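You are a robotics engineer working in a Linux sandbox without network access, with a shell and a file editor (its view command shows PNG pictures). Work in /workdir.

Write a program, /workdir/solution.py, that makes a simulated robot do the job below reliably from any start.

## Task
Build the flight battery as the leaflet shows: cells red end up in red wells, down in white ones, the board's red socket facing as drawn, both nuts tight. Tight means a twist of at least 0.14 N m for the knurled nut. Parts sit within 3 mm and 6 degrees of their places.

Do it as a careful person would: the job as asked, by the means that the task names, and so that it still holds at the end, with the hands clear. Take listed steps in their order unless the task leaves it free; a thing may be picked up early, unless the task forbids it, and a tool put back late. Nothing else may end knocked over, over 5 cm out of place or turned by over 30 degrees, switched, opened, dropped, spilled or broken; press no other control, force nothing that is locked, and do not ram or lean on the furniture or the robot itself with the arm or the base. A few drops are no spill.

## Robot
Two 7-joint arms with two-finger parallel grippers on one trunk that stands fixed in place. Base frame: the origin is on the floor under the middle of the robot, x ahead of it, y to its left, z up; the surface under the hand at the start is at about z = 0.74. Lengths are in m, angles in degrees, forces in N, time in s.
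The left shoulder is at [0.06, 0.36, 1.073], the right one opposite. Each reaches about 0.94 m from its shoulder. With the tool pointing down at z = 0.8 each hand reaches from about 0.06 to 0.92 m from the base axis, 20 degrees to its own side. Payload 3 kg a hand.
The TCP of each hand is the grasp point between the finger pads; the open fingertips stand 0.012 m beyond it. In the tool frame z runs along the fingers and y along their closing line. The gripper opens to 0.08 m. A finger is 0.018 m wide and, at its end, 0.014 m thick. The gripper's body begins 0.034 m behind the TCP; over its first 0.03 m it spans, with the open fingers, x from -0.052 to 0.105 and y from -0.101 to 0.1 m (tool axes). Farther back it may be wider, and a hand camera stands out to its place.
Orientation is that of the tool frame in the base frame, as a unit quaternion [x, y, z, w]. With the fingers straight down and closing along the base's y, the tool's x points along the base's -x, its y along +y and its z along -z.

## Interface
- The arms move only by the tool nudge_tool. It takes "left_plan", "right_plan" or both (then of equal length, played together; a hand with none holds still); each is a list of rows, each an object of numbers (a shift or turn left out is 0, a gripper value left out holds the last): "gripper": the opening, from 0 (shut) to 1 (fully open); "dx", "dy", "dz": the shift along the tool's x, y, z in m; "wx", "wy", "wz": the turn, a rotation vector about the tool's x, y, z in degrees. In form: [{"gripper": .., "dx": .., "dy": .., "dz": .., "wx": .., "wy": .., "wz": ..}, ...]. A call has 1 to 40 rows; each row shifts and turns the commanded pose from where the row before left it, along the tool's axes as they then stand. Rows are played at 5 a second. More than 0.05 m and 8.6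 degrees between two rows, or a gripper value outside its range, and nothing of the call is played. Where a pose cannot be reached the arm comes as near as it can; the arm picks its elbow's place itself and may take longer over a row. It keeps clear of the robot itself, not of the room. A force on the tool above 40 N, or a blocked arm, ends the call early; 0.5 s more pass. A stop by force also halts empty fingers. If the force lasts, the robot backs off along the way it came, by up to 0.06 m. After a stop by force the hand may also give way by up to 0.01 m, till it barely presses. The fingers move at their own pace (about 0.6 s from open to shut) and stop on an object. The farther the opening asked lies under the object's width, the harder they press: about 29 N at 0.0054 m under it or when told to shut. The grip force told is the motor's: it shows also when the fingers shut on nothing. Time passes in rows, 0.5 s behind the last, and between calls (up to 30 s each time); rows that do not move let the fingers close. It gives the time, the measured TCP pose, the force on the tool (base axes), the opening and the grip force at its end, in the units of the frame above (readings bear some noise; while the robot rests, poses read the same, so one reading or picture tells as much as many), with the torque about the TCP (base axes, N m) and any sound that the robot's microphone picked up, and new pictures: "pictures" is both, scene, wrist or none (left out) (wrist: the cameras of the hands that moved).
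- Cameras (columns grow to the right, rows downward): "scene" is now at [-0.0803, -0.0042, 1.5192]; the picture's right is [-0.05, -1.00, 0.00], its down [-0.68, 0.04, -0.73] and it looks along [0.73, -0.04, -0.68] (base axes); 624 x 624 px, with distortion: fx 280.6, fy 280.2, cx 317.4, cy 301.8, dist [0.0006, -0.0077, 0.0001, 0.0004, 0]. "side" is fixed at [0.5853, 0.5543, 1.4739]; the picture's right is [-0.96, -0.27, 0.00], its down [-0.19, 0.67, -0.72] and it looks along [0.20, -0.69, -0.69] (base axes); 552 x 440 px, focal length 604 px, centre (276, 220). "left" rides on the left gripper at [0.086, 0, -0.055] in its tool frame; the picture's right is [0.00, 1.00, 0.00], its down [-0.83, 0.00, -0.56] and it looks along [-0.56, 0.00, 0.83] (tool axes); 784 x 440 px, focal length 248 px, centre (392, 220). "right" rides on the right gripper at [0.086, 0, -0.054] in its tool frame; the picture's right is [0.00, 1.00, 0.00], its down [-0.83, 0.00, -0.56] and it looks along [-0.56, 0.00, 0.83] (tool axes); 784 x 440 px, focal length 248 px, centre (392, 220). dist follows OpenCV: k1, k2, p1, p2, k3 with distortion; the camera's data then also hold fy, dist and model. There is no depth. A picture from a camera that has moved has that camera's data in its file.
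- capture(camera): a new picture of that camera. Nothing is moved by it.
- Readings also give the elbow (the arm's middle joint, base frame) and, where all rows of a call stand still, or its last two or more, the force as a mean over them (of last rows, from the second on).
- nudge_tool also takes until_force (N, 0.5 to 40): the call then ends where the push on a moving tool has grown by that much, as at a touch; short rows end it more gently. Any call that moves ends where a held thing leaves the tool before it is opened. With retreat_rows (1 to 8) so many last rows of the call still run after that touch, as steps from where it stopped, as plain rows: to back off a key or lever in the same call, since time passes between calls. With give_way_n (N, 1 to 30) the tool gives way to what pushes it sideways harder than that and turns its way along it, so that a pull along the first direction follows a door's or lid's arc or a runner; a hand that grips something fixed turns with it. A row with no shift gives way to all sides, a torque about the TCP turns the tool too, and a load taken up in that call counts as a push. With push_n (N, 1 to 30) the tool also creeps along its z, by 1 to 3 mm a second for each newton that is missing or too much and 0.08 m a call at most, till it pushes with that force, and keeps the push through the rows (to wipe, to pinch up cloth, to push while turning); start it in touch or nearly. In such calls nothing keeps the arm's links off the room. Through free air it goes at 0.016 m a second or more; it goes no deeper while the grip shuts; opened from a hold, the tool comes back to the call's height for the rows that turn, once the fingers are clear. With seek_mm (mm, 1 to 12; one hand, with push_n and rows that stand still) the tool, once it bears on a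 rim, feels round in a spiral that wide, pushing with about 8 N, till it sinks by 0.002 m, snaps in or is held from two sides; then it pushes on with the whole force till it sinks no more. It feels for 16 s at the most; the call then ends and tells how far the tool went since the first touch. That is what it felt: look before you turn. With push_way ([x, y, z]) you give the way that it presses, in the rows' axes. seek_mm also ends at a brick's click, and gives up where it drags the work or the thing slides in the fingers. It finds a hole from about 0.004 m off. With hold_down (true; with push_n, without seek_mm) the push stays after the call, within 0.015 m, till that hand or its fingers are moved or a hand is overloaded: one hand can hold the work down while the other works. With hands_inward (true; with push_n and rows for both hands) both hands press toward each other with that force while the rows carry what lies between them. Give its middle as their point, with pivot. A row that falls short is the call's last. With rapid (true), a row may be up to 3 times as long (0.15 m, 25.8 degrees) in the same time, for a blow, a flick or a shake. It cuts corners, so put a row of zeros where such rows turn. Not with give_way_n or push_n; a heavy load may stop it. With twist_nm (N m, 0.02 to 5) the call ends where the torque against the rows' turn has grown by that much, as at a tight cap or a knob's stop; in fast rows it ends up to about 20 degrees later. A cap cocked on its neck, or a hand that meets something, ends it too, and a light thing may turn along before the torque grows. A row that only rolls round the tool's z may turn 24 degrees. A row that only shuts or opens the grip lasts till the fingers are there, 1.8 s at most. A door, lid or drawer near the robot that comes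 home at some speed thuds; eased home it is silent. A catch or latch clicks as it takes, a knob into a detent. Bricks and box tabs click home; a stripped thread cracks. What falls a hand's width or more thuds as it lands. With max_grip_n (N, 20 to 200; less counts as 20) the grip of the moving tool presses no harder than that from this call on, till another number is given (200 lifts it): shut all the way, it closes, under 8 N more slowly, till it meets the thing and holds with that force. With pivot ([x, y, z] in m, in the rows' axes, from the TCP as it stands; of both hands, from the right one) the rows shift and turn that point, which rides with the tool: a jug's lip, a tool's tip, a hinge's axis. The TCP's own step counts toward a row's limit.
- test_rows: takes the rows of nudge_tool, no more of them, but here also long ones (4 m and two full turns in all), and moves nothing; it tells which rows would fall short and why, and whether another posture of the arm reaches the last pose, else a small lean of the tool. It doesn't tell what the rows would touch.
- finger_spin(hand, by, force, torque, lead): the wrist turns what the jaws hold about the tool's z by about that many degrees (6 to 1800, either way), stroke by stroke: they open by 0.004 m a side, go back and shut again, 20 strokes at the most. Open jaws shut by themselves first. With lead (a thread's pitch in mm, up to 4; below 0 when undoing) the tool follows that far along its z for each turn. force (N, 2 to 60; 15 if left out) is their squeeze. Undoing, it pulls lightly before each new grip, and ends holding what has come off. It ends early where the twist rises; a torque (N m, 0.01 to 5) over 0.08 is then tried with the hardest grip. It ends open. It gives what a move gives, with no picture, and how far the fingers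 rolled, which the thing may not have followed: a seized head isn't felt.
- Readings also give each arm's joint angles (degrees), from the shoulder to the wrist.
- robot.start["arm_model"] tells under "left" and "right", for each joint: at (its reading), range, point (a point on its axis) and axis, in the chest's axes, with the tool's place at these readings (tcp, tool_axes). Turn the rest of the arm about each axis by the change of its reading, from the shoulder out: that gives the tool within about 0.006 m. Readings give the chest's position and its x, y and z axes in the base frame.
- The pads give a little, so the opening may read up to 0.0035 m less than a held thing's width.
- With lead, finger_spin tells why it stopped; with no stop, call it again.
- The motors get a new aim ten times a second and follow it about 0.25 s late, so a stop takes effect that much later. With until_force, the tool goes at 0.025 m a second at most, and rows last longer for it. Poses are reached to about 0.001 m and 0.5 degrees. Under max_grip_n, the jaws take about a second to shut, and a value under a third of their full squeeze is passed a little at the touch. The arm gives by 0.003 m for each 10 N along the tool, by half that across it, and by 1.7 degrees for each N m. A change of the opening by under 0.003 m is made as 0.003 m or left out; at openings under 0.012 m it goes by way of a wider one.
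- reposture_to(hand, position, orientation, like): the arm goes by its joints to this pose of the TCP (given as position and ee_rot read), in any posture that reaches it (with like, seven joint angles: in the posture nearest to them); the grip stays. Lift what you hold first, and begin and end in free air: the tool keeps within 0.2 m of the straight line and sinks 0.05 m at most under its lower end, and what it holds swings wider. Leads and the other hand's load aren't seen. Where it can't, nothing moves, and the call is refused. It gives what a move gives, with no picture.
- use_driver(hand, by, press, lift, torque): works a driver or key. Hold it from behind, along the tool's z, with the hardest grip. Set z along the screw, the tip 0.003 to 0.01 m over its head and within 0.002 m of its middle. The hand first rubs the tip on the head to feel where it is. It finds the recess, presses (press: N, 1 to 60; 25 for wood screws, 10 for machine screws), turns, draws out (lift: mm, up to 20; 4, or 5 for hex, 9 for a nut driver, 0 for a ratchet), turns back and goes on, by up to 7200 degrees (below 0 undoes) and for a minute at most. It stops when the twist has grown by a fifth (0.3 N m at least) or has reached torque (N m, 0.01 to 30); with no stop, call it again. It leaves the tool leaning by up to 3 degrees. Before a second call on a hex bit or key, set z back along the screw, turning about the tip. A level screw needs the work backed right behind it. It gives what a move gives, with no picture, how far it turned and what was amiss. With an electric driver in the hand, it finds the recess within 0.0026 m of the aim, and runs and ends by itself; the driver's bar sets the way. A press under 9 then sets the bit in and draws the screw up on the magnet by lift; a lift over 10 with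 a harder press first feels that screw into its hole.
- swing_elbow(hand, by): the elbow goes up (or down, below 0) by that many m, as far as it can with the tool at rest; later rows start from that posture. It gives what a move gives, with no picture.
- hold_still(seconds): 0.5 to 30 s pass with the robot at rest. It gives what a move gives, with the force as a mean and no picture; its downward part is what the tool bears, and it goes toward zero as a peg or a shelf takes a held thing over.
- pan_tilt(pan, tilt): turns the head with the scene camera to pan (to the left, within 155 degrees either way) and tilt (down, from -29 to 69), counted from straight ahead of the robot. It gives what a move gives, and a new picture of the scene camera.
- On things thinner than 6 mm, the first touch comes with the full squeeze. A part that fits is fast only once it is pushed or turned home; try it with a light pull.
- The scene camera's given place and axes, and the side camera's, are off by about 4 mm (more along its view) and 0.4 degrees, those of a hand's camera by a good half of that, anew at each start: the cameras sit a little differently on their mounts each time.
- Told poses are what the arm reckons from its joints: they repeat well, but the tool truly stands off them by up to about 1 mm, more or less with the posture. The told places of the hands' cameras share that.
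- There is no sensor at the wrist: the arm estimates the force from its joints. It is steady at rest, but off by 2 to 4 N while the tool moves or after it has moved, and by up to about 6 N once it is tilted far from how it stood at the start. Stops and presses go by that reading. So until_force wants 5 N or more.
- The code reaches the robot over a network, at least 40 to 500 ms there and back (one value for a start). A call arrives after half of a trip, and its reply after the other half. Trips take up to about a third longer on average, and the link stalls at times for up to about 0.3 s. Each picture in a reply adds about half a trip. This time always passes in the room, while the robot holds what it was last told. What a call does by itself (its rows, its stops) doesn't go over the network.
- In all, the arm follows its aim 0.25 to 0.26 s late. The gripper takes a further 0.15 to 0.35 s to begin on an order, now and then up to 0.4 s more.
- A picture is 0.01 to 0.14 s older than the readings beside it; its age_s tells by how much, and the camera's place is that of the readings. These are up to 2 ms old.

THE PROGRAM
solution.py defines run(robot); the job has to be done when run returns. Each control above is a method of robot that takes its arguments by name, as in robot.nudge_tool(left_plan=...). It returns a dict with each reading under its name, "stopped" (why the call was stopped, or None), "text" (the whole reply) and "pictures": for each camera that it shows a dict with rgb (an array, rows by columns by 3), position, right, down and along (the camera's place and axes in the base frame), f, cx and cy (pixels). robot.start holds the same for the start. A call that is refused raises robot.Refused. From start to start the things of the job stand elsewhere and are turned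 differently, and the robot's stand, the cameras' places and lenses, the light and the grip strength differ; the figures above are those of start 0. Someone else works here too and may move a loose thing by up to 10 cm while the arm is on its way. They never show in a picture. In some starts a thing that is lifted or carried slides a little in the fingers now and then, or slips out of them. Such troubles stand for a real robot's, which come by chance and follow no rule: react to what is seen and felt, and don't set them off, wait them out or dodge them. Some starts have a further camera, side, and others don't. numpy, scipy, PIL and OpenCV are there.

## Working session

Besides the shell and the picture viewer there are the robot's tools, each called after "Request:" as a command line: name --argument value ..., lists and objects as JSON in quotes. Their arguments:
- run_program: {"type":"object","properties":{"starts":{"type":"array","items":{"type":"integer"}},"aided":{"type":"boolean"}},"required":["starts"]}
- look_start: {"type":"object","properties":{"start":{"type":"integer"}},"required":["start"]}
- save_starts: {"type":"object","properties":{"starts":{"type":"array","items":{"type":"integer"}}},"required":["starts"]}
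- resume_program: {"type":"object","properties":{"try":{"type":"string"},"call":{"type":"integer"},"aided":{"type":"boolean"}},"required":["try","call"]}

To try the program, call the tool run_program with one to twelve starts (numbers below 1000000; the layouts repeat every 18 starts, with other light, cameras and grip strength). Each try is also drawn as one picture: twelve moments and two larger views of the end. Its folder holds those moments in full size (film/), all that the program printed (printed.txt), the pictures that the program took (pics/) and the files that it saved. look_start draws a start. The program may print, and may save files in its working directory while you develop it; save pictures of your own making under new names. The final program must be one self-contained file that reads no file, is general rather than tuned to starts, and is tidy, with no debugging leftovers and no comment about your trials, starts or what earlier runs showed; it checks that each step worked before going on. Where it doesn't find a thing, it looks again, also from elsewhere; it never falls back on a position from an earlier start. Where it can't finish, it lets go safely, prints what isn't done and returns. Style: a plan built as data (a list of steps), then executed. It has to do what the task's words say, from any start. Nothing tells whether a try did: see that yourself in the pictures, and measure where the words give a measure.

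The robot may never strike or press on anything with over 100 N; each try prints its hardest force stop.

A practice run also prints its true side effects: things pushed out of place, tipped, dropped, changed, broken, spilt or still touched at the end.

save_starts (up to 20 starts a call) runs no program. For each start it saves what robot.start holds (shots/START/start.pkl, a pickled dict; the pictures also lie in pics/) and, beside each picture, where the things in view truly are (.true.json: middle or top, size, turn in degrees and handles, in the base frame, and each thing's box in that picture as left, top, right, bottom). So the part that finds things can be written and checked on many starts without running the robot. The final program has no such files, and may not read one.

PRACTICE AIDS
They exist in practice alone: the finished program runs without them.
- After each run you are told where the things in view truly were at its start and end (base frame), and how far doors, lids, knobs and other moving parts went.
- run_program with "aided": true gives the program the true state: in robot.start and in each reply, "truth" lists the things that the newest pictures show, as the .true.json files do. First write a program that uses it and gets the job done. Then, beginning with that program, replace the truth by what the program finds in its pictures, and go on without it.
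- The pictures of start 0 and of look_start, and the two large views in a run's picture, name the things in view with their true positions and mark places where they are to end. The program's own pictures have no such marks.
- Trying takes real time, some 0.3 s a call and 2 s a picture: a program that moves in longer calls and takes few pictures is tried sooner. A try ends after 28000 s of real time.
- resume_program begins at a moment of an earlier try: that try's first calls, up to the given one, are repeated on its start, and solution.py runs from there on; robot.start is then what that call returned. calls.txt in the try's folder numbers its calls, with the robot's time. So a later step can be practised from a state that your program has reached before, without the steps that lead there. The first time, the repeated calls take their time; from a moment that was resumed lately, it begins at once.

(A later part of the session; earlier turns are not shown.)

```bash
cd /workdir; cat src/f_planning.py
```

```text
# ---------------------------------------------------------------- planning

PITCHES = (0, -8, -16, -24, -32, -40, 8, 16)
WORK_SPOT = np.array([0.63, 0.0])
HOVER = TABLE + 0.11        # the height of an empty hand that looks at a part


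@dataclass(frozen=True, eq=False)
class Seat:
    """Where a part is to go: in the pack's frame, or in the base frame if it is on the table."""
    name: str
    place: np.ndarray
    turns: tuple = (0, 180)     # the turns about its upright axis that will do
    entry: float = 0.0          # how far above its place it first meets something, in millimetres


@dataclass(frozen=True, eq=False)
class Grasp:
    hand: str
    part: Part
    grip: Grip
    yaw: float
    pitch: float

    @property
    def tool(self):
        height = self.grip.tips * MM + tips_below(self.pitch)
        return self.part.foot @ downward((self.grip.x * MM, self.grip.y * MM, height), self.yaw, self.pitch)

    @property
    def in_hand(self):
        return inverse(self.tool) @ self.part.pose


def tips_below(pitch):
    """How far the fingertips reach below the TCP."""
    return 0.012 * np.cos(np.radians(pitch)) + 0.009 * np.sin(np.radians(abs(pitch)))


def raised(tool, by):
    return shift(z=by) @ tool


def lifted(tool, level):
    return raised(tool, max(level - tool[2, 3], 0))


def strain(hand, tool):
    """How hard a pose is for the arm: about 0 if it is easy, infinite if it is out of reach."""
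    back = shoulder(hand) - apply(tool, (0, 0, -0.207))
    spare = 0.719 - np.linalg.norm(back - 0.088 * unit(back - (back @ tool[:3, 2]) * tool[:3, 2]))
    wound = abs(lean_and_yaw(hand, tool)[1] - unwound_yaw(hand, tool[:3, 3]))
    if spare < 0.008 or wound > 152:
        return np.inf
    return max(0.04 - spare, 0) * 60 + (wound / 120) ** 4 + max(-tool[1, 3] * SIDE[hand], 0) * 5


def clearance(solids, frame, points):
    local = apply(inverse(frame), points) / MM
    local = local[(np.abs(local[:, :2]) < 150).all(1)]
    return min(solid.gap(local).min(initial=100) for solid in solids) * MM


def room(tool, opening, obstacles):
    """How far the hand stays from the obstacles, and its body from the table."""
    lowest = apply(tool, surface(HAND_BODY))[:, 2].min()
    return min(clearance(finger_solids(opening) + HAND_BODY, tool, obstacles), lowest - TABLE)


def pose_cost(hand, tool, opening, obstacles, least):
    cost = strain(hand, tool)
    if np.isinf(cost):
        return cost
    gap = room(tool, opening, obstacles)
    return cost + max(0.012 - gap, 0) * 400 if gap >= least else np.inf


def best_placing(hand, part, in_hand, width, place, turns, obstacles):
    """The least costly way to put a held part in its place: its cost and the part's pose."""
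    centre = flat(*place[:3, 3], heading(place[:3, 0]))
    closing = (inverse(centre) @ place @ inverse(in_hand))[:3, 1]
    square = 0 if part.name not in ("cell", "nut") or abs(place[2, 2]) < 0.5 else 90 - heading(closing)
    poses = [centre @ turn("z", square + yaw) @ inverse(centre) @ place for yaw in turns]
    return min(((pose_cost(hand, final @ inverse(in_hand), width + 0.003, obstacles, -0.001), final)
                for final in poses), key=lambda option: option[0])


def handovers_needed(in_hand, place):
    """How often a held cell has to change hands until its free end is the one that goes down."""
    if in_hand[:3, 2] @ in_hand[:3, 3] * place[2, 2] > 0:
        return 1
    return 0 if abs(in_hand[2, 2]) > 0.6 else 2


def grasps(part, obstacles):
    """The possible grasps of a part with their costs, the best first."""
    options = []
    for hand, grip, pitch in itertools.product(HANDS, part.rest.grips, PITCHES):
        for yaw in grip.yaws:
            grasp = Grasp(hand, part, grip, yaw, pitch)
            cost = pose_cost(hand, grasp.tool, grip.opening * MM, obstacles, 0.002)
            if cost < np.inf and strain(hand, lifted(grasp.tool, HOVER)) < np.inf:
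                options.append((cost + abs(pitch) / 8 + grip.cost, grasp))
    return sorted(options, key=lambda option: option[0])


def best_grasp(bench, parts, place, turns):
    """The best way to take one of the parts so that it can then be put in the place; None if there is none."""
    best, least = None, np.inf
    for part in parts:
        obstacles = bench.obstacles(bench.things(but=part))
        for cost, grasp in grasps(part, obstacles):
            if cost >= least:
                break
            changes = handovers_needed(grasp.in_hand, place) if part.name == "cell" else 0
            cost += 50 * changes or best_placing(grasp.hand, part, grasp.in_hand, grasp.grip.width * MM,
                                                 place, turns, obstacles)[0]
            if cost < least:
                best, least = grasp, cost
    return best


def spot_cost(frame, askew):
    return 20 * np.linalg.norm(frame[:2, 3] - WORK_SPOT) + 80 * max(frame[0, 3] - 0.71, 0) + askew / 20


def free_places(bench, part, yaws):
    """Poses on the table in which the part has room, with their costs, the best first."""
    space, options = bench.free_space(bench.things(but=part)), []
    outline = apply(part.rest.lie, surface(part.solids)[::3])
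    for (x, y, _), yaw in itertools.product(table_grid((0.51, 0.78, -0.24, 0.25), 0.015).reshape(-1, 3), yaws):
        foot = flat(x, y, TABLE, yaw)
        gap = bench.at(space, apply(foot, outline)).min()
        if gap > 0.012:
            options.append((spot_cost(foot, abs(yaw - 90)) + max(0.05 - gap, 0) * 60, foot @ part.rest.lie))
    return sorted(options, key=lambda option: option[0])


def nut_turner(pack, stud):
    """The hand for the nut on this stud, and the yaw at which its camera points away from the pack."""
    outward = pack[:3, 0] * np.sign(stud)
    return "left" if outward[1] > 0 else "right", heading(-outward)


def over_nut(pack, stud, yaw, pitch=0.0):
    return downward(apply(pack, (stud * MM, 0, (NUT_SEAT + 2.5) * MM + tips_below(pitch))), yaw, pitch)


def work_cost(pack, obstacles, takings):
    """How much a pack standing there would hinder the work on its nuts and the taking of the flat parts."""
    cost = 0.0
    for stud in STUDS:
        hand, yaw = nut_turner(pack, stud)
        middle = unwound_yaw(hand, pack[:3, 3])
        tools = [over_nut(pack, stud, yaw, -45)] + [over_nut(pack, stud, middle + by) for by in (-120, -40, 40, 120)]
        cost += np.mean([pose_cost(hand, tool, 0.03, obstacles, 0.008) for tool in tools])
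    block = apply(pack, surface((Solid(0, 0, 114, 58, 15, 40, STUD_TOP),)))
    for options in takings:
        least = options[0][0] + 20
        for price, grasp in options:
            if price < least:
                least = min(least, price + max(0.025 - clearance(HAND_BODY, grasp.tool, block), 0) * 400)
        cost += least - options[0][0]
    return cost


def work_spot(bench):
    """The pose in which the pack is best built; None if there is no room for it."""
    base, best, least = bench.base, None, np.inf
    others = [thing for thing in bench.things() if thing[1] is not base.pose]
    takings = [grasps(part, bench.obstacles([thing for thing in others if thing[1] is not part.pose]))[:20]
               for part in bench.loose if part.name != "cell"]
    obstacles, askew = bench.obstacles(others), abs(heading(base.pose[:3, 0]) % 180 - 90)
    options = [(spot_cost(base.pose, askew) - 1.5, base.pose)] if askew < 30 else []
    for cost, pack in options + free_places(bench, base, (90, 75, 105, 60, 120))[:150]:
        if cost < least:
            cost += work_cost(pack, obstacles, filter(None, takings))
            if cost < least:
                best, least = pack, cost
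    return best


def handover_poses(bench, giver, in_hand):
    """Both hands' poses at which a cell, held level, goes from one to the other end first."""
    obstacles, side = bench.obstacles(bench.things()), SIDE[giver]
    free_end = np.sign(in_hand[:3, 2] @ in_hand[:3, 3])
    level = [turn("x", 90 * side * free_end) @ turn("z", roll) for roll in range(0, 360, 10)]

    def oddness(cell):
        lean, yaw = lean_and_yaw(giver, shift(*WORK_SPOT, 1.0) @ cell @ inverse(in_hand))
        return np.linalg.norm(lean) + abs(yaw) / 2

    cell, space, options = min(level, key=oddness), bench.free_space(bench.things()), []
    for point in table_grid((0.52, 0.7, -0.16, 0.17), 0.04).reshape(-1, 3):
        middle = pose(point + (0, 0, 0.21))
        giving = middle @ cell @ inverse(in_hand)
        taking = middle @ shift(y=-side * (CELL_END - 7) * MM) @ turn("x", 90 * side) @ downward((0, 0, 0))
        cost = pose_cost(giver, giving, 0.04, obstacles, 0.015) + pose_cost(other(giver), taking, 0.04, obstacles, 0.015)
        options.append((cost - 40 * min(bench.at(space, point), 0.1), giving, taking))
    cost, giving, taking = min(options, key=lambda option: option[0])
    return (giving, taking) if cost < np.inf else None


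def route(hand, start, goal, opening, load, obstacles):
    """The lowest way up, across and down that leaves the hand and its load room; None if there is none."""
    def clear(tool):
        if load:
            frame = tool @ load.pose
            lowest = apply(frame, surface(load.solids))[:, 2].min()
            if min(clearance(load.solids, frame, obstacles), lowest - TABLE) < 0.01:
                return False
        return room(tool, opening, obstacles) > 0.01

    for level in TABLE + np.array((0.07, 0.09, 0.11, 0.13, 0.16, 0.2, 0.26, 0.34)):
        up, over = lifted(start, level), lifted(goal, level)
        nearer = (min(up[0, 3], over[0, 3]) - 0.08, *(up + over)[1:3, 3] / 2)
        for turning in ([], [pose(up[:3, 3], over[:3, :3])], [pose(over[:3, 3], up[:3, :3])],
                        [pose(nearer, up[:3, :3]), pose(nearer, over[:3, :3])]):
            way = [up, *turning, over]
            if all(strain(hand, tool) < np.inf for tool in turning) and clear(up) and clear(over) and all(
                    clear(tool) for a, b in itertools.pairwise(way) for tool in poses_between(hand, a, b, 0.015)):
                return [*way, goal]
    return None
```

```bash
cd /workdir; cat src/g_job.py src/h_plan.py
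```

```text
# --------------------------------------------------------------------- job

SURVEYS = (((0.53, 0.2, 1.08, -10), (0.70, 0.18, 1.08, -5), (0.58, 0.32, 1.07, 0)),
           ((0.50, 0.14, 1.05, 5), (0.62, 0.15, 1.06, 10), (0.72, 0.30, 1.07, 5)))
TOUCH = 7.0         # newtons
THREAD_PITCH = 0.0007
TIGHT_GRIP = 25     # newtons; the pads slip on a nut at about 0.24 N m then


class Job:
    """The actions that the plan is made of."""

    def __init__(self, robot):
        self.arms, self.bench = Arms(robot), Bench()
        self.held = dict.fromkeys(HANDS)
        self.wound = dict.fromkeys(STUDS, 0.0)

    # ---- moving

    def move(self, hand, *way, stride=0.04, opening=None, **options):
        rows = self.arms.rows(hand, way, stride)
        if opening is not None:
            rows[0] |= jaws(opening)
        stopped = self.arms.play({hand: rows}, **options)
        self.check_hold(hand)
        if stopped and "until_force" not in options:
            raise Setback(f"the {hand} arm was stopped: {self.arms.reply['stopped']}")
        return stopped

    def check_hold(self, hand):
        part = self.held[hand]
        if part and self.arms.opening(hand) < min(grip.width for grip in part.rest.grips) * MM / 2:
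            self.held[hand] = None
            raise Setback(f"the {part.name} slipped out of the {hand} hand")

    def set_jaws(self, hand, opening):
        self.arms.play({hand: [jaws(opening)]})

    def travel(self, hand, goal, opening=None, **options):
        """Goes up, across and down to the goal, clear of all that is known."""
        width = max(opening or 0, self.arms.opening(hand))
        way = route(hand, self.arms.tool(hand), goal, width, self.held[hand], self.bench.obstacles(self.bench.things()))
        if way is None:
            raise Setback(f"no clear way for the {hand} hand")
        if opening is not None:
            self.move(hand, way.pop(0))
        self.move(hand, *way, opening=opening, **options)

    def park(self, hand):
        goal = downward((0.45, 0.42 * SIDE[hand], 1.07))
        if distance(self.arms.tool(hand), goal) > 0.02:
            self.travel(hand, goal)

    def view(self, hand):
        view, part = self.arms.view(hand), self.held[hand]
        if part:
            view.in_front.append((part.solids, view.tool @ part.pose))
        return view

    # ---- looking

    def look_around(self, stops):
        views = []
        for x, y, z, pitch in stops:
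            goals = {hand: downward((x, y * SIDE[hand], z), 0, pitch) for hand in HANDS}
            plans = {hand: self.arms.rows(hand, [lifted(self.arms.tool(hand), z), goals[hand]]) for hand in HANDS}
            for rows in plans.values():
                rows[-1] |= jaws(FULL_OPENING)
            if self.arms.play({hand: rows + [STILL] * 2 for hand, rows in plans.items()}, look=True):
                raise Setback(f"the arms were stopped: {self.arms.reply['stopped']}")
            self.arms.calibrate()
            views += [self.arms.view(hand) for hand in HANDS]
        return views

    def survey(self):
        """Finds all parts, from further places if one is missing."""
        views = []
        for stops in SURVEYS:
            views += self.look_around(stops)
            self.bench.read(views)
            if not self.bench.missing():
                return
        if not self.bench.base:
            raise Setback("the base is nowhere to be seen")

    def locate(self, part, view):
        """Corrects the pose of a resting part by a close view."""
        others = self.bench.things(but=part)
        foot = flat(*part.foot[:2, 3], TABLE, heading(part.foot[:3, 0]))
        seen = max((sighting([view], part.rest, shift(x, y) @ foot, others, (9, 6, 4, 2, 2))
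                    for x, y in ((0, 0), (4 * MM, 0), (-4 * MM, 0), (0, 4 * MM), (0, -4 * MM))),
                   key=lambda result: result.quality)
        if seen.quality < (0.35 if part.name == 'base' else 0.45):
            raise Setback(f"the {part.name} is not where it was")
        part.pose = seen.pose

    def measure(self, hand):
        """Corrects how the held part sits in the hand by the latest picture."""
        view, part = self.arms.view(hand), self.held[hand]
        spread = {"nut": (2, 2, 0.3, 0.3, 0.3, 0.01), "cell": (2, 2, 2, 2, 2, 0.01)}.get(part.name, (2,) * 6)
        result = fit([view], part.solids, view.tool @ part.pose, spread, self.bench.things(), (9, 6, 4, 2, 2))
        if result.quality < 0.3:
            raise Setback(f"the {part.name} has shifted in the {hand} hand")
        part.pose = inverse(view.tool) @ result.pose

    # ---- handling

    def pick(self, grasp):
        hand, part, opening = grasp.hand, grasp.part, grasp.grip.opening * MM
        self.park(other(hand))
        self.travel(hand, lifted(grasp.tool, max(HOVER, grasp.tool[2, 3] + 0.05)), opening, look=True)
        self.locate(part, self.view(hand))
        level = self.arms.tool(hand)[2, 3]
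        self.move(hand, lifted(grasp.tool, level))
        if self.move(hand, grasp.tool, stride=0.005, until_force=TOUCH + 2):
            raise Setback(f"the fingers met something on their way to the {part.name}")
        self.set_jaws(hand, 0)
        if abs(self.arms.opening(hand) - grasp.grip.width * MM) > 0.003:
            self.set_jaws(hand, opening)
            raise Setback(f"the fingers missed the {part.name}")
        self.take(hand, part, grasp.tool)

    def take(self, hand, part, tool):
        """Notes a part as held; the fingers have drawn it to their middle along their closing line."""
        now = self.arms.tool(hand)
        part.pose = shift(y=-apply(inverse(now), tool[:3, 3])[1]) @ inverse(now) @ part.pose
        self.held[hand] = part
        self.bench.remove(part)

    def release(self, hand):
        """Lets go and rises clear; gives the part, with its pose in the base frame."""
        part, self.held[hand] = self.held[hand], None
        part.pose = self.arms.tool(hand) @ part.pose
        self.set_jaws(hand, min(self.arms.opening(hand) + 0.0045, FULL_OPENING))
        return part

    def rise(self, hand, **options):
        tool = self.arms.tool(hand)
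        self.move(hand, lifted(tool, max(HOVER, tool[2, 3] + 0.035)), stride=0.015, **options)

    def set_down(self, hand, places, turns):
        """Puts the held part on the table, in the first of the places that the hand can serve."""
        part, obstacles = self.held[hand], self.bench.obstacles(self.bench.things())
        for place in places:
            cost, final = best_placing(hand, part, part.pose, self.arms.opening(hand), place, turns, obstacles)
            if cost < np.inf:
                goal = final @ inverse(part.pose)
                self.travel(hand, raised(goal, 0.025))
                self.move(hand, raised(goal, -0.006), stride=0.004, until_force=TOUCH)
                self.bench.add(self.release(hand))
                self.rise(hand)
                return
        raise Setback(f"no room to set the {part.name} down")

    def hand_over(self, giver):
        """Passes the held cell to the other hand, which takes it by its free end."""
        taker, cell = other(giver), self.held[giver]
        poses = handover_poses(self.bench, giver, cell.pose)
        if poses is None:
            raise Setback("no room to turn the cell over")
        giving, taking = poses
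        self.travel(giver, giving, look=True)
        self.measure(giver)
        frame = self.arms.tool(giver) @ cell.pose
        free_end = np.sign(cell.pose[:3, 2] @ cell.pose[:3, 3])
        taking[:3, 3] = apply(frame, (0, 0, free_end * (CELL_END - 7) * MM))
        self.travel(taker, taking @ shift(z=-0.07), 0.04, look=False)
        self.check_hold(giver)
        if self.move(taker, taking, stride=0.005, until_force=TOUCH + 2):
            self.move(taker, taking @ shift(z=-0.07))
            raise Setback("the fingers met something on their way to the cell")
        self.set_jaws(taker, 0)
        if abs(self.arms.opening(taker) - CELL_WIDTH * MM) > 0.003:
            self.move(taker, taking @ shift(z=-0.07), opening=0.04)
            raise Setback("the fingers missed the cell")
        self.held[giver], cell.pose = None, frame
        self.take(taker, cell, taking)
        self.set_jaws(giver, 0.04)
        self.move(giver, self.arms.tool(giver) @ shift(z=-0.07), stride=0.02)
        self.park(giver)
        return taker

    def insert(self, hand, seat):
        """Lowers the held part onto its seat, aiming by the hand's camera."""
        part, base = self.held[hand], self.bench.base
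        cost, final = best_placing(hand, part, part.pose, self.arms.opening(hand), base.pose @ seat.place,
                                   seat.turns, self.bench.obstacles(self.bench.things()))
        if cost == np.inf:
            raise Setback(f"the {hand} hand can't put the {part.name} in as it holds it")
        place = inverse(base.pose) @ final

        def above(height):
            return raised(base.pose @ place @ inverse(part.pose), height)

        def look_again():
            self.measure(hand)
            self.locate(base, self.view(hand))

        over_studs = (STUD_TOP + 14) * MM - apply(place, surface(part.solids))[:, 2].min()
        self.travel(hand, above(over_studs), look=True)
        look_again()
        self.move(hand, above(over_studs))
        for _ in range(4):
            self.move(hand, above(seat.entry * MM + 0.006), stride=0.005, until_force=TOUCH + 2, look=True)
            look_again()
            self.move(hand, above(seat.entry * MM + 0.003), above(-0.003), stride=0.003, until_force=TOUCH, look=True)
            if self.arms.tool(hand)[2, 3] - above(0)[2, 3] < max(0.0015, seat.entry * MM / 4):
                return place
            look_again()
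        raise Setback(f"the {part.name} doesn't go home")

    def build_in(self, hand, place):
        part = self.release(hand)
        part.pose = place
        self.bench.built.append(part)
        self.rise(hand, look=True)
        self.locate(self.bench.base, self.view(hand))

    # ---- the nuts

    def turn_rows(self, degrees, lead=THREAD_PITCH):
        count = int(np.ceil(abs(degrees) / 23))
        return [{"wz": degrees / count, "dz": lead * degrees / count / 360}] * count

    def run_down(self, stud, degrees):
        """Turns a nut down its stud in long strokes."""
        base = self.bench.base
        hand, _ = nut_turner(base.pose, stud)
        self.park(other(hand))

        def start():
            return over_nut(base.pose, stud, unwound_yaw(hand, apply(base.pose, (stud * MM, 0, 0))) + 135)

        self.travel(hand, raised(start(), 0.035), 0.03, look=True)
        self.locate(base, self.view(hand))
        self.move(hand, raised(start(), 0.035))
        if self.move(hand, raised(start(), 0.002), stride=0.004, until_force=TOUCH + 2):
            raise Setback("the fingers met something on their way to the nut")
        while self.wound[stud] < degrees:
            self.move(hand, raised(start(), 0.002), start())
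            self.set_jaws(hand, 0)
            if abs(self.arms.opening(hand) - 0.0196) > 0.003:
                raise Setback("the fingers missed the nut")
            self.arms.play({hand: self.turn_rows(270) + [STILL, jaws(0.03)] + self.turn_rows(-270, 0)})
            self.wound[stud] += 270
        self.rise(hand, look=True)
        self.locate(base, self.view(hand))

    def tighten(self, stud):
        """Turns a nut until the pads slip on it, while the other hand holds the pack by the other nut."""
        base = self.bench.base
        hand, yaw = nut_turner(base.pose, stud)
        holder = other(hand)
        self.park(hand)
        for mine, x, pitch, twist in ((holder, -stud, -45, 180), (hand, stud, 0, 32)):
            def goal():
                return over_nut(base.pose, x, nut_turner(base.pose, stud)[1] + twist, pitch)

            self.travel(mine, raised(goal(), 0.035), 0.034, look=True)
            if mine == holder:
                self.locate(base, self.view(mine))
            self.move(mine, raised(goal(), 0.035))
            if self.move(mine, goal(), stride=0.004, until_force=TOUCH + 2):
                raise Setback("the fingers met something on their way to the nut")
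            self.arms.play({mine: [jaws(0)]}, max_grip_n=TIGHT_GRIP)
            if abs(self.arms.opening(mine) - 0.0196) > 0.003:
                raise Setback("the fingers missed the nut")
        start, stops = self.arms.tool(hand), []
        while sum(stops[-4:]) < 3:
            if len(stops) == 40:
                raise Setback("the nut doesn't come tight")
            stops.append(self.arms.play({hand: self.turn_rows(64)}, twist_nm=0.25))
            self.set_jaws(hand, 0.028)
            self.arms.play({hand: self.arms.rows(hand, [start]) + [STILL, jaws(0)]})
        for _ in range(4):
            self.arms.play({hand: self.turn_rows(64) + [STILL, jaws(0.028)]})
            self.arms.play({hand: self.arms.rows(hand, [start]) + [STILL, jaws(0)]})
        for mine in (hand, holder):
            self.set_jaws(mine, 0.034)
            self.rise(mine)
            self.park(mine)

    # ---- the steps

    def set_up_base(self):
        """Moves the base to where both hands can work on it."""
        base, spot = self.bench.base, work_spot(self.bench)
        if spot is None:
            raise Setback("no room to work on the base")
        if spot is not base.pose:
            grasp = best_grasp(self.bench, [base], spot, (0, 180))
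            if grasp is None:
                raise Setback("the base can't be taken")
            self.pick(grasp)
            self.set_down(grasp.hand, [spot], (0, 180))
            self.move(grasp.hand, raised(self.arms.tool(grasp.hand), 0.02), look=True)
            self.locate(base, self.view(grasp.hand))

    def mount(self, seat):
        """Fetches a part and puts it on its seat."""
        parts = [part for part in self.bench.loose if part.name == seat.name]
        grasp = best_grasp(self.bench, parts, self.bench.base.pose @ seat.place, seat.turns)
        if grasp is None:
            raise Setback(f"no {seat.name} can be taken")
        hand = grasp.hand
        self.pick(grasp)
        while seat.name == "cell" and handovers_needed(self.held[hand].pose, seat.place):
            hand = self.hand_over(hand)
        self.build_in(hand, self.insert(hand, seat))

    def stand_clear(self):
        for hand in HANDS:
            self.park(hand)

    def recover(self):
        """Puts down what is held and looks at the table anew."""
        for hand in sorted(HANDS, key=lambda hand: self.held[hand] is not None):
            part = self.held[hand]
            if part:
                part.rest = max((rest for rest in RESTS if rest.name == part.name),
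                                key=lambda rest: -(part.pose @ inverse(rest.lie))[2, 2])
                places = [place for _, place in free_places(self.bench, part, (90,))]
                self.set_down(hand, places[:40], ALL_ROUND[::2] if part.name in ("cell", "nut") else (0, 180))
            self.park(hand)
        self.survey()


# -------------------------------------------------------------------- plan

@dataclass(frozen=True)
class Step:
    name: str
    action: object
    arguments: tuple = ()


def cell_step(x, y):
    way_up = "up" if WELLS[x, y] == "red" else "down"
    place = shift(x * MM, y * MM, (WELL_FLOOR + CELL_END) * MM) @ turn("x", 0 if way_up == "up" else 180)
    return Step(f"cell red end {way_up} in the well at ({x:g}, {y:g})", Job.mount,
                (Seat("cell", place, entry=WELL_TOP - WELL_FLOOR),))


PLAN = [
    Step("find the parts", Job.survey),
    Step("set up the base", Job.set_up_base),
    *(cell_step(*well) for colour in ("red", "white") for well in WELLS if WELLS[well] == colour),
    Step("spacer", Job.mount, (Seat("spacer", shift(z=SPACER_SEAT * MM), entry=STUD_TOP - SPACER_SEAT),)),
    Step("board", Job.mount, (Seat("board", shift(z=BOARD_SEAT * MM), (0,), STUD_TOP - BOARD_SEAT),)),
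    *(step for number, stud in enumerate(STUDS, 1) for step in (
        Step(f"nut {number} on its stud", Job.mount, (Seat("nut", shift(stud * MM, 0, 77.5 * MM), (0, 90, 180, 270), 2.5),)),
        Step(f"run nut {number} down", Job.run_down, (stud, 1620)))),
    *(Step(f"tighten nut {number}", Job.tighten, (stud,)) for number, stud in enumerate(STUDS, 1)),
    Step("hands clear", Job.stand_clear),
]
ATTEMPTS = 5


def carry_out(job, step):
    for attempt in range(ATTEMPTS):
        try:
            if attempt:
                job.recover()
            step.action(job, *step.arguments)
            return True
        except (Setback, job.arms.robot.Refused) as trouble:
            print(f"{step.name}: {trouble}")
    return False


def run(robot):
    job = Job(robot)
    for number, step in enumerate(PLAN):
        if not carry_out(job, step):
            print("Not done:", "; ".join(step.name for step in PLAN[number:]))
            return
    print("The flight battery is built.")
```

```bash
cd /workdir; cat dev/build.sh dev/wrap.py dev/lib.py dev/data.py dev/t20.py dev/t21.py dev/t22.py; ls; ls dev; nproc; free -g
```

```text
#!/bin/sh
cd /workdir
if [ "$1" = final ]; then cat src/[a-z]_*.py > solution.py; else cat src/[a-z]_*.py dev/wrap.py > solution.py; fi
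python3 -c "import solution"


# ---- dev wrapper
import pickle as _pk, time as _time, traceback as _tb, copy as _copy
np.set_printoptions(suppress=True,precision=1,linewidth=200)
_notes=[]
def _show(T): return '%s y%.1f t%s'%(T[:3,3]*1000,heading(T[:3,0]),np.degrees(T[:2,2]))
class _Logger:
    def __init__(s,robot):
        s._r=robot; s.start=robot.start; s.Refused=robot.Refused; s.log=[]; s._keep('start',{},robot.start)
    def _keep(s,name,k,rep):
        e={a:b for a,b in rep.items() if a not in('pictures','arm_model')}
        e['pictures']={c:{a:b for a,b in p.items() if a!='rgb'} for c,p in rep.get('pictures',{}).items()}
        e['call']=name; e['args']=k; s.log.append(e)
        extra=[l for l in rep.get('text','').split('\n') if l and not l.startswith(('left_','right_','t:','chest','head','right joints','left joints','pictures','stopped in row'))]
        if extra and name!='start': _note('   text',' / '.join(extra)[:300])
    def __getattr__(s,name):
        f=getattr(s._r,name)
        def g(**k):
            rep=f(**k); s._keep(name,k,rep); return rep
        return g
_L=[None]
def _note(*a): _notes.append('%4d '%(len(_L[0].log)-1 if _L[0] else 0)+' '.join(map(str,a)))
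_NAME={'base':'pack base','spacer':'cell spacer','board':'contact board','nut':'knurled nut','cell':'flight cell'}
def _truth(job,name,P):
    T=[t for t in job.arms.reply.get('truth',[]) if t['name']==_NAME[name]]
    if not T: return ''
    t=min(T,key=lambda t:np.linalg.norm(np.array(t['centre'])-P[:3,3]))
    return 'ERR %s foot %.1f yaw %s tilt %s'%((P[:2,3]-t['centre'][:2])*1000,(P[2,3]-t['foot_top_z'][0])*1000-(32.5 if name=='cell' else 0),t['yaw'],t['tilt'])
_states=[]
_fits=[]
_fit0=fit
def fit(*a,**k):
    r=_fit0(*a,**k); _fits.append(r); return r
def _wrap(name,after):
    f=getattr(Job,name)
    def g(self,*a,**k):
        _fits.clear()
        if name in('locate','measure'):
            part=a[0] if name=='locate' else self.held[a[0]]; before=part.pose.copy()
            _states.append(dict(i=len(_L[0].log)-1,kind=name,rest=RESTS.index(part.rest),before=before,things=[(RESTS.index([r for r in RESTS if r.solids is s][0]),p) for s,p in self.bench.things(but=part)],held={h:p and (RESTS.index(p.rest),p.pose) for h,p in self.held.items()},mounts=dict(self.arms.mounts),balances=dict(self.arms.balances)))
        else: before=None
        try: return f(self,*a,**k)
        finally:
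            try: after(self,before,*a,**k)
            except Exception as e: _note('note failed',name,e)
    setattr(Job,name,g)
def _q(): 
    b=max(_fits,key=lambda f:f.quality); return 'q%.2f n%d'%(b.quality,b.count)
_wrap('locate',lambda j,b,part,view:_note('  locate',part.name,_q(),_show(part.pose),'moved',(part.pose-b)[:3,3]*1000,_truth(j,part.name,part.pose)))
_wrap('measure',lambda j,b,hand:_note('  measure',hand[0],j.held[hand].name,_q(),j.held[hand].pose[:3,3]*1000,'moved',(j.held[hand].pose-b)[:3,3]*1000,rotation_between(b,j.held[hand].pose),'z %.1f'%((j.arms.tool(hand)@j.held[hand].pose)[2,3]*1000),_truth(j,j.held[hand].name,j.arms.tool(hand)@j.held[hand].pose)))
_wrap('pick',lambda j,b,g:_note(' pick',g.hand,g.part.name,'yaw',g.yaw,'pitch',g.pitch,'w %.1f'%(j.arms.opening(g.hand)*1000),'N',j.arms.reply[g.hand+'_grasp_force']))
_wrap('survey',lambda j,b:_note(' survey missing',j.bench.missing(),' '.join('%s%d(%.0f %.0f %.2f)'%(p.name[:2],RESTS.index(p.rest),*p.pose[:2,3]*1000,p.quality) for p in [j.bench.base]+j.bench.loose if p)))
def _mv(j,b,hand,*way,**k):
    if 'until_force' in k: _note('   guarded',hand[0],'stop' if j.arms.reply['stopped'] else 'free','off',(j.arms.tool(hand)-way[-1])[:3,3]*1000,'F',j.arms.reply[hand+'_contact_force'])
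_wrap('move',_mv)
_carry=carry_out
def carry_out(job,step):
    _note('STEP',step.name,'t',job.arms.reply['t'],'real %.0f'%(_time.time()-_t0))
    return _carry(job,step)
_print=print
def print(*a): _note('PRINT',*a); _print(len(_L[0].log)-1,*a)
_run=run
def run(robot):
    global _t0
    _t0=_time.time(); _L[0]=_Logger(robot)
    try: _run(_L[0])
    except Exception: _print(_tb.format_exc()[-900:])
    finally:
        _pk.dump(_L[0].log,open('log.pkl','wb')); _pk.dump(_states,open('states.pkl','wb')); open('notes.txt','w').write('\n'.join(_notes)+'\n')
import sys, glob
sys.path.insert(0,'/workdir/dev')
from data import *
import types
_src=''.join(open(f).read() for f in sorted(glob.glob('/workdir/src/[a-z]_*.py')))
open('/tmp/sol_all.py','w').write(_src)
sys.path.insert(0,'/tmp')
from sol_all import *
np.set_printoptions(suppress=True,precision=2,linewidth=200)
def tool_of(e,h): return pose(e[h+'_position'],Rotation.from_quat(e[h+'_ee_rot']).as_matrix())
def cam_of(c): return pose(c['position'],np.column_stack([c['right'],c['down'],c['along']]))
def wb(im):
    m=np.median(im[40:280,150:630].reshape(-1,3),0); return (m.mean()/m).astype(np.float32)
def overlay(view,solids,frame,others=(),k=5,pad=12,edges_of=visible_edges):
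    E=edges_of(view,solids,frame,others); uv=view.project(apply(frame,E[0]))
    n,off,ok=match_edges(view,frame,E,2)
    lo=np.maximum(np.floor(uv.min(0)-pad),0).astype(int); hi=np.ceil(uv.max(0)+pad).astype(int)
    im=cv2.resize(view.rgb[lo[1]:hi[1],lo[0]:hi[0]].clip(0,255).astype(np.uint8),None,fx=k,fy=k,interpolation=cv2.INTER_CUBIC)
    for p,o,g in zip(uv,off,ok):
        q=((p-lo+0.5)*k-0.5); cv2.circle(im,(int(round(q[0])),int(round(q[1]))),1,(0,255,255) if g and abs(o)<1 else (255,0,255),-1)
    return im
def sheet(ims,path='/workdir/view/a.png',W=1800):
    rows=[];cur=[];w=0
    for im in ims:
        if w+im.shape[1]>W and cur: rows.append(cur);cur=[];w=0
        cur.append(im);w+=im.shape[1]
    rows.append(cur)
    out=[]
    for r in rows:
        H=max(i.shape[0] for i in r); row=np.zeros((H,max(W,sum(i.shape[1] for i in r)),3),np.uint8); x=0
        for i in r: row[:i.shape[0],x:x+i.shape[1]]=i; x+=i.shape[1]
        out.append(row[:,:W])
    Image.fromarray(np.vstack(out)).save(path)
def show(T): return '%s yaw %.2f tilt %s'%(T[:3,3]*1000,heading(T[:3,0]),np.degrees(T[:2,2]))
def start_views(s):
    d=start(s); V=[]
    for h in HANDS:
        c=d['pictures'][h]; T=tool_of(d,h); M=inverse(T)@cam_of(c); bal=wb(c['rgb'])
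        M2=true_mount(View(c,T,M,d[h+'_gripper_width'],bal))
        V.append(View(c,T,M2,d[h+'_gripper_width'],bal)); V[-1].D=M2@inverse(M)
    return V
def start_truth(s):
    out={}
    for f in glob.glob(f'/workdir/shots/{s}/pics/*.true.json'):
        j=json.load(open(f))
        for v in j.values():
            if isinstance(v,list):
                for t in v:
                    if isinstance(t,dict) and 'centre' in t: out[(t['name'],tuple(t['centre']))]=t
    return list(out.values())
class FakeRobot:
    def __init__(s,start): s.start=start
def run_dir(start): return sorted(glob.glob(f'/workdir/runs/*_start{start}'))[-1].split('/')[-1]
def survey_views(s,cache={}):
    """calibrated views of the survey run of layout s"""
    R=replies(sorted(glob.glob(f'/workdir/runs/01[67]_start{36+s}'))[-1].split('/')[-1])
    for e in R:
        for h in HANDS:
            if h in e['pictures']: rgb(e,h)
    a=Arms(FakeRobot(R[0])); f=f'/tmp/mounts{s}.pkl'
    try: M=pickle.load(open(f,'rb'))
    except Exception:
        M={}
        for h in HANDS:
            M[h]=[]
            for e in R: a.reply=e; M[h].append(true_mount(a.view(h)))
        pickle.dump(M,open(f,'wb'))
    a.all_mounts=M; a.told=dict(a.mounts)
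    for h in HANDS:
        ms=[m for m in M[h] if m is not None]; a.mounts[h]=ms[0]
    V=[]
    for e in R[1:]:
        a.reply=e; V+=[a.view(h) for h in HANDS]
    return a,V,{(t['name'],tuple(t['centre'])):t for e in R for t in e.get('truth',[])}.values()
import pickle, glob, numpy as np, json
from PIL import Image
def replies(run):
    """replies of a run that have pictures, with rgb attached"""
    d=sorted(glob.glob(f'/workdir/runs/{run}*'))[-1]
    L=pickle.load(open(d+'/log.pkl','rb'))
    files={}
    for f in sorted(glob.glob(d+'/pics/*.json')):
        if 'true' in f: continue
        j=json.load(open(f)); cam=f[:-5].split('_')[-1]
        files.setdefault(cam,[]).append((np.array(j['position']),j.get('age_s'),f[:-5]+'.png'))
    out=[]
    for i,e in enumerate(L):
        for cam,c in e['pictures'].items():
            for k,(p,age,f) in enumerate(files.get(cam,[])):
                if np.abs(p-c['position']).max()<2e-4:
                    c['file']=f; files[cam]=files[cam][k+1:]; break
        e['i']=i
        if e['pictures']: out.append(e)
    return out
def rgb(e,cam):
    c=e['pictures'][cam]
    if 'rgb' not in c: c['rgb']=np.array(Image.open(c['file']).convert('RGB'))
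    return c
def start(s): return pickle.load(open(f'/workdir/shots/{s}/start.pkl','rb'))
import pickle,sys,glob,numpy as np
np.set_printoptions(suppress=True,precision=2,linewidth=220)
d=sorted(glob.glob(f'/workdir/runs/{sys.argv[1]}*'))[-1]
L=pickle.load(open(d+'/log.pkl','rb'))
from scipy.spatial.transform import Rotation as R
for i in range(int(sys.argv[2]),min(int(sys.argv[3]),len(L))):
    e=L[i]; a=e['args']; s=''
    for h in ('left','right'):
        if h+'_plan' in a:
            rows=a[h+'_plan']; M=R.from_quat(e[h+'_ee_rot']).as_matrix()
            s+=' %s n%d wz%.0f g%s pos %s yaw %.0f w%.1f F%s T%s'%(h[0],len(rows),sum(r.get('wz',0) for r in rows),[round(r['gripper'],2) for r in rows if 'gripper' in r],np.array(e[h+'_position'])*1000,np.degrees(np.arctan2(-M[1,0],-M[0,0])),e[h+'_gripper_width']*1000,e[h+'_contact_force'],e[h+'_wrist_torque'])
    nuts=[(t['yaw'],t['centre'][2]) for t in e.get('truth',[]) if t['name'] in('knurled nut','pack base')]
    print(i,'%.1f'%e['t'],e['call'][:5],s,{k:v for k,v in a.items() if 'plan' not in k and k!='pictures'},(e.get('stopped') or '')[:40],nuts if nuts and e['pictures'] else '')
from lib import *
def state_view(run,i,k=0):
    R={e['i']:e for e in replies(run)}; d=sorted(glob.glob(f'/workdir/runs/{run}*'))[-1]
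    S=[s for s in pickle.load(open(d+'/states.pkl','rb')) if s['i']==i]
    s=S[k]; e=R[i]; h=[h for h in HANDS if h in e['pictures']][0]
    v=View(rgb(e,h),tool_of(e,h),s['mounts'][h],e[h+'_gripper_width'],s['balances'][h])
    if s['kind']=='locate' and s['held'][h]: v.in_front.append((RESTS[s['held'][h][0]].solids,v.tool@s['held'][h][1]))
    return s,e,v
if __name__=='__main__':
    ims=[]
    for run,i,k in [('019_start2',302,0),('019_start2',67,0),('019_start2',56,0),('019_start3',118,0),('019_start2',124,0)]:
        s,e,v=state_view(run,i,k); P=s['before'] if s['kind']=='locate' else v.tool@s['before']
        ims.append(overlay(v,RESTS[s['rest']].solids,P,[(RESTS[r].solids,p) for r,p in s['things']],k=3,pad=40))
    sheet(ims,W=1600)
from t21 import *
def fitted(run,i,k,zoom=6,pad=8,spread=(2,)*5+(0.01,)):
    s,e,v=state_view(run,i,k); P=s['before'] if s['kind']=='locate' else v.tool@s['before']
    th=[(RESTS[r].solids,p) for r,p in s['things']]; S=RESTS[s['rest']].solids
    f=fit([v],S,P,spread,th,(9,6,4,2,2))
    return overlay(v,S,f.pose,th,k=zoom,pad=pad)
if __name__=='__main__':
    sheet([fitted('020_start10',22,0),fitted('018',75,0),fitted('018',73,0),fitted('020_start10',188,0,zoom=7,pad=22),fitted('020_start10',22,1,zoom=5)],W=1900)
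dev
pics
runs
shots
solution.py
src
start0
view
allstarts.py
base0.py
base1.py
build.sh
data.py
explore1.py
fcal.py
lib.py
logger.py
mont.py
survey_exp.py
t1.py
t10.py
t11.py
t12.py
t13.py
t14.py
t15.py
t2.py
t20.py
t21.py
t22.py
t3.py
t4.py
t5.py
t6.py
t7.py
t8.py
t9.py
vt.py
wrap.py
2
               total        used        free      shared  buff/cache   available
Mem:               3           0           3           0           0           3
Swap:              0           0           0
```

```bash
cd /workdir; ls runs | tail -22; ls runs/020_start10 | head; ls runs/020_start10/film; ls runs/020_start10/pics | head -8; sed -n 1,60p runs/020_start10/notes.txt | cut -c1-200
```

```text
017_start49
017_start50
017_start51
017_start52
017_start53
018_start12
019_start1
019_start2
019_start3
019_start4
020_start10
020_start11
020_start13
020_start14
020_start15
020_start16
020_start17
020_start5
020_start6
020_start7
020_start8
020_start9
calls.txt
film
film.png
log.pkl
notes.txt
pics
printed.txt
solution.py
states.pkl
00_0s.png
01_31s.png
02_72s.png
03_102s.png
04_145s.png
05_182s.png
06_263s.png
07_332s.png
08_470s.png
09_587s.png
10_765s.png
11_820s.png
000_left.json
000_left.png
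000_right.json
000_right.png
000_scene.json
000_scene.png
000_side.json
000_side.png
   0 STEP find the parts t 0.0 real 0
   3 STEP set up the base t 7.4 real 19
   6   locate base q0.89 n249 [784.1 117.8 739.8] y-75.0 t[-0.  0.] moved [-3.1 -4.8 -0.2] ERR [ 1.1 -1.2] foot -0.2 yaw -75.0 tilt 0
   8    guarded l free off [-0.2 -0.8 -0.9] F [-0.7, 2.3, 0.2]
   9  pick left base yaw 15 pitch 0 w 4.4 N 27.0
  11    guarded l stop off [ 0.4 -0.   5.8] F [-0.9, -1.7, -1.1]
  14   locate base q0.92 n284 [705.7  75.4 739.8] y-89.3 t[-0.  0.] moved [-0.2  0.4 -0. ] ERR [ 0.7 -1.6] foot -0.2 yaw -89.0 tilt 0
  14 STEP cell red end up in the well at (-24, -17.5) t 33.7 real 51
  16   locate cell q0.92 n111 [588.4 287.8 771.1] y0.0 t[-0.  0.] moved [-3.1 -2.7 -2.8] ERR [ 1.4 -1.2] foot -1.4 yaw -53.0 tilt 0
  18    guarded l free off [-0.2  0.  -0. ] F [-0.3, 0.9, -1.6]
  19  pick left cell yaw 315 pitch 0 w 17.8 N 26.8
  20   measure l cell q0.84 n71 [-0.3 -0.  25.2] moved [-0.3  0.1 -0.2] [ 0.7 -0.2  0. ] z 866.0 ERR [ 0.1 -1.2] foot -1.5 yaw -97.0 tilt 1
  20   locate base q0.97 n267 [705.6  76.2 739.8] y-89.5 t[ 0. -0.] moved [-0.1  0.8  0. ] ERR [ 0.6 -0.8] foot -0.2 yaw -89.0 tilt 0
  22    guarded l free off [0.3 0.2 0.3] F [-0.6, 1.2, -1.1]
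  22   measure l cell q0.86 n73 [-0.3  0.  25.6] moved [-0.   0.1  0.4] [ 0.7  0.6 -0. ] z 800.2 ERR [ 0.1 -1.8] foot -1.3 yaw -97.0 tilt 1
  22   locate base q0.81 n154 [705.6  75.7 740.1] y-89.3 t[-0.  0.] moved [-0.  -0.5  0.3] ERR [ 0.6 -1.3] foot 0.1 yaw -89.0 tilt 0
  23    guarded l stop off [ 0.   0.2 16.4] F [0.4, 1.9, -0.8]
  23   measure l cell q0.86 n59 [-0.1  0.  25.6] moved [ 0.2 -0.   0. ] [ 0.4  0.4 -0. ] z 790.7 ERR [ 0.  -1.2] foot -1.8 yaw -97.0 tilt 1
  23   locate base q0.75 n140 [706.3  75.1 740. ] y-89.4 t[-0.  0.] moved [ 0.6 -0.5 -0.1] ERR [ 0.3 -1.9] foot -0.0 yaw -90.0 tilt 0
  24    guarded l free off [ 0.  -0.4  0.9] F [-0.3, 0.4, -3.0]
  24   measure l cell q0.85 n72 [-0.4 -0.  25.7] moved [-0.3 -0.   0.1] [-0.3 -0.1 -0. ] z 801.3 ERR [ 0.5 -1.8] foot -1.2 yaw -97.0 tilt 2
  24   locate base q0.80 n155 [706.2  75.4 739.9] y-89.4 t[-0.  0.] moved [-0.   0.3 -0.1] ERR [ 0.2 -1.6] foot -0.1 yaw -90.0 tilt 0
  25    guarded l stop off [ 0.1  0.4 17.1] F [0.3, 0.2, -1.8]
  25   measure l cell q0.86 n59 [-0.  -0.  25.6] moved [ 0.3  0.  -0.1] [0.2 0.1 0. ] z 791.3 ERR [ 0.5 -1.2] foot -1.2 yaw -98.0 tilt 2
  25   locate base q0.72 n136 [706.3  75.2 739.9] y-89.6 t[-0.  0.] moved [ 0.  -0.2  0. ] ERR [ 0.3 -1.8] foot -0.1 yaw -90.0 tilt 0
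  26    guarded l free off [ 0.2 -0.5  0. ] F [-1.4, 2.3, -3.0]
  26   measure l cell q0.84 n71 [-0.3 -0.  25.7] moved [-0.3 -0.   0.1] [-0.2 -0.2 -0. ] z 800.4 ERR [ 0.8 -1.8] foot -1.1 yaw -98.0 tilt 2
  26   locate base q0.84 n162 [706.7  75.5 740. ] y-89.2 t[-0.  0.] moved [0.4 0.4 0.1] ERR [ 0.7 -1.5] foot -0.0 yaw -90.0 tilt 0
  27    guarded l stop off [-0.3 -0.3 17.5] F [0.7, 2.4, -0.5]
  27   measure l cell q0.86 n59 [-0.2 -0.  25.6] moved [ 0.1 -0.  -0. ] [ 0.1  0.2 -0. ] z 791.7 ERR [-0.3 -1.8] foot -1.8 yaw -97.0 tilt 1
  27   locate base q0.75 n141 [706.5  74.8 740. ] y-89.6 t[-0.  0.] moved [-0.2 -0.7  0. ] ERR [ 0.5 -1.2] foot 0.0 yaw -90.0 tilt 0
  28    guarded l free off [-0.3  0.5  0.2] F [0.0, 0.3, -1.0]
  28   measure l cell q0.86 n73 [-0.4 -0.  25.7] moved [-0.2  0.   0. ] [-0.2 -0.2  0. ] z 800.6 ERR [-0.5 -1.8] foot -1.9 yaw -97.0 tilt 1
  28   locate base q0.82 n157 [706.5  75.6 740. ] y-89.4 t[-0.  0.] moved [-0.   0.8  0. ] ERR [ 0.5 -0.4] foot 0.0 yaw -90.0 tilt 0
  29    guarded l stop off [ 0.3 -0.  17.8] F [0.7, 1.0, -0.5]
  29   measure l cell q0.87 n62 [-0.2 -0.  25.6] moved [ 0.2 -0.  -0.1] [0.2 0.2 0. ] z 792.1 ERR [ 0.1 -1.5] foot -1.4 yaw -97.0 tilt 2
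  29   locate base q0.74 n139 [706.5  75.2 740.1] y-89.6 t[0. 0.] moved [ 0.  -0.4  0. ] ERR [ 0.5 -0.8] foot 0.1 yaw -90.0 tilt 0
  29 PRINT cell red end up in the well at (-24, -17.5): the cell doesn't go home
  31    guarded l stop off [0.9 0.5 4.5] F [0.3, 1.3, -1.6]
  37  survey missing [] ba0(708 76 0.85) ce1(602 48 0.92) ce2(725 273 0.80) ce1(799 230 0.74) ce1(763 252 0.73) ce1(784 288 0.72) ce2(820 266 0.69) sp4(764 -37 0.74) bo5(646 -197 0.64) nu6(632 -30 1.0
  40   locate cell q0.92 n110 [600.2  45.1 771.4] y0.0 t[-0.  0.] moved [-2.2 -2.5 -1.2] ERR [ 0.2 -0.9] foot -1.1 yaw -98.0 tilt 0
  42    guarded l free off [ 0.3 -0.2 -0.1] F [1.8, 1.0, -0.1]
  43  pick left cell yaw 285 pitch 0 w 17.8 N 26.8
  44   measure l cell q0.84 n70 [ 0.2 -0.  24.3] moved [-0.   0.  -0.5] [-0.1 -0.5  0. ] z 867.3 ERR [-0.2 -0.7] foot -0.2 yaw -112.0 tilt 0
  44   locate base q0.96 n270 [706.6  75.3 739.7] y-89.6 t[-0.  0.] moved [-1.8 -1.  -0.2] ERR [ 0.6 -0.7] foot -0.3 yaw -90.0 tilt 0
  46    guarded l free off [-0.2  0.1 -0.2] F [0.6, 1.3, -0.3]
  46   measure l cell q0.89 n76 [-0.3  0.  25.3] moved [-0.6  0.1  1. ] [ 1.4  0.4 -0. ] z 799.0 ERR [-0.3 -1.3] foot -1.5 yaw -113.0 tilt 0
  46   locate base q0.79 n151 [706.6  75.2 739.9] y-89.5 t[0. 0.] moved [-0.  -0.1  0.2] ERR [ 0.6 -0.8] foot -0.1 yaw -90.0 tilt 0
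  47    guarded l stop off [-0.   0.4  2. ] F [-0.4, 2.5, 1.2]
  49   locate base q0.90 n222 [706.6  75.1 739.9] y-89.6 t[-0.  0.] moved [-0. -0. -0.] ERR [ 0.6 -0.9] foot -0.1 yaw -90.0 tilt 0
  49 STEP cell red end up in the well at (24, -17.5) t 108.1 real 112
  51   locate cell q0.81 n96 [795.2 226.9 774.4] y0.0 t[ 0. -0.] moved [-4.2 -2.8  0.1] ERR [ 0.2 -2.1] foot -2.1 yaw 129.0 tilt 0
  53    guarded l free off [ 0.1 -0.5 -0.1] F [-0.8, 0.5, -1.3]
  54  pick left cell yaw 285 pitch 0 w 17.8 N 27.1
  55   measure l cell q0.86 n72 [ 0.6  0.1 24.6] moved [ 0.  -0.1 -0.7] [ 0.4 -0.1  0. ] z 866.8 ERR [ 0.2 -1.8] foot -0.7 yaw 114.0 tilt 0
  55   locate base q1.00 n295 [706.4  76.  740.1] y-89.6 t[0. 0.] moved [-0.1  0.8  0.2] ERR [ 0.4 -0. ] foot 0.1 yaw -90.0 tilt 0
  57    guarded l free off [-0.6 -1.2 -0.1] F [0.3, 0.4, -0.6]
  57   measure l cell q0.88 n74 [ 0.8  0.1 24.8] moved [0.2 0.1 0.1] [ 0.7  0.2 -0. ] z 800.3 ERR [ 0.5 -1.3] foot -1.2 yaw 114.0 tilt 1
  57   locate base q0.88 n215 [706.4  76.2 740.4] y-89.4 t[-0. -0.] moved [-0.1  0.2  0.3] ERR [0.4 0.2] foot 0.4 yaw -90.0 tilt 0
  58    guarded l stop off [-0.5  0.7  1.5] F [0.8, 0.8, 2.1]
```

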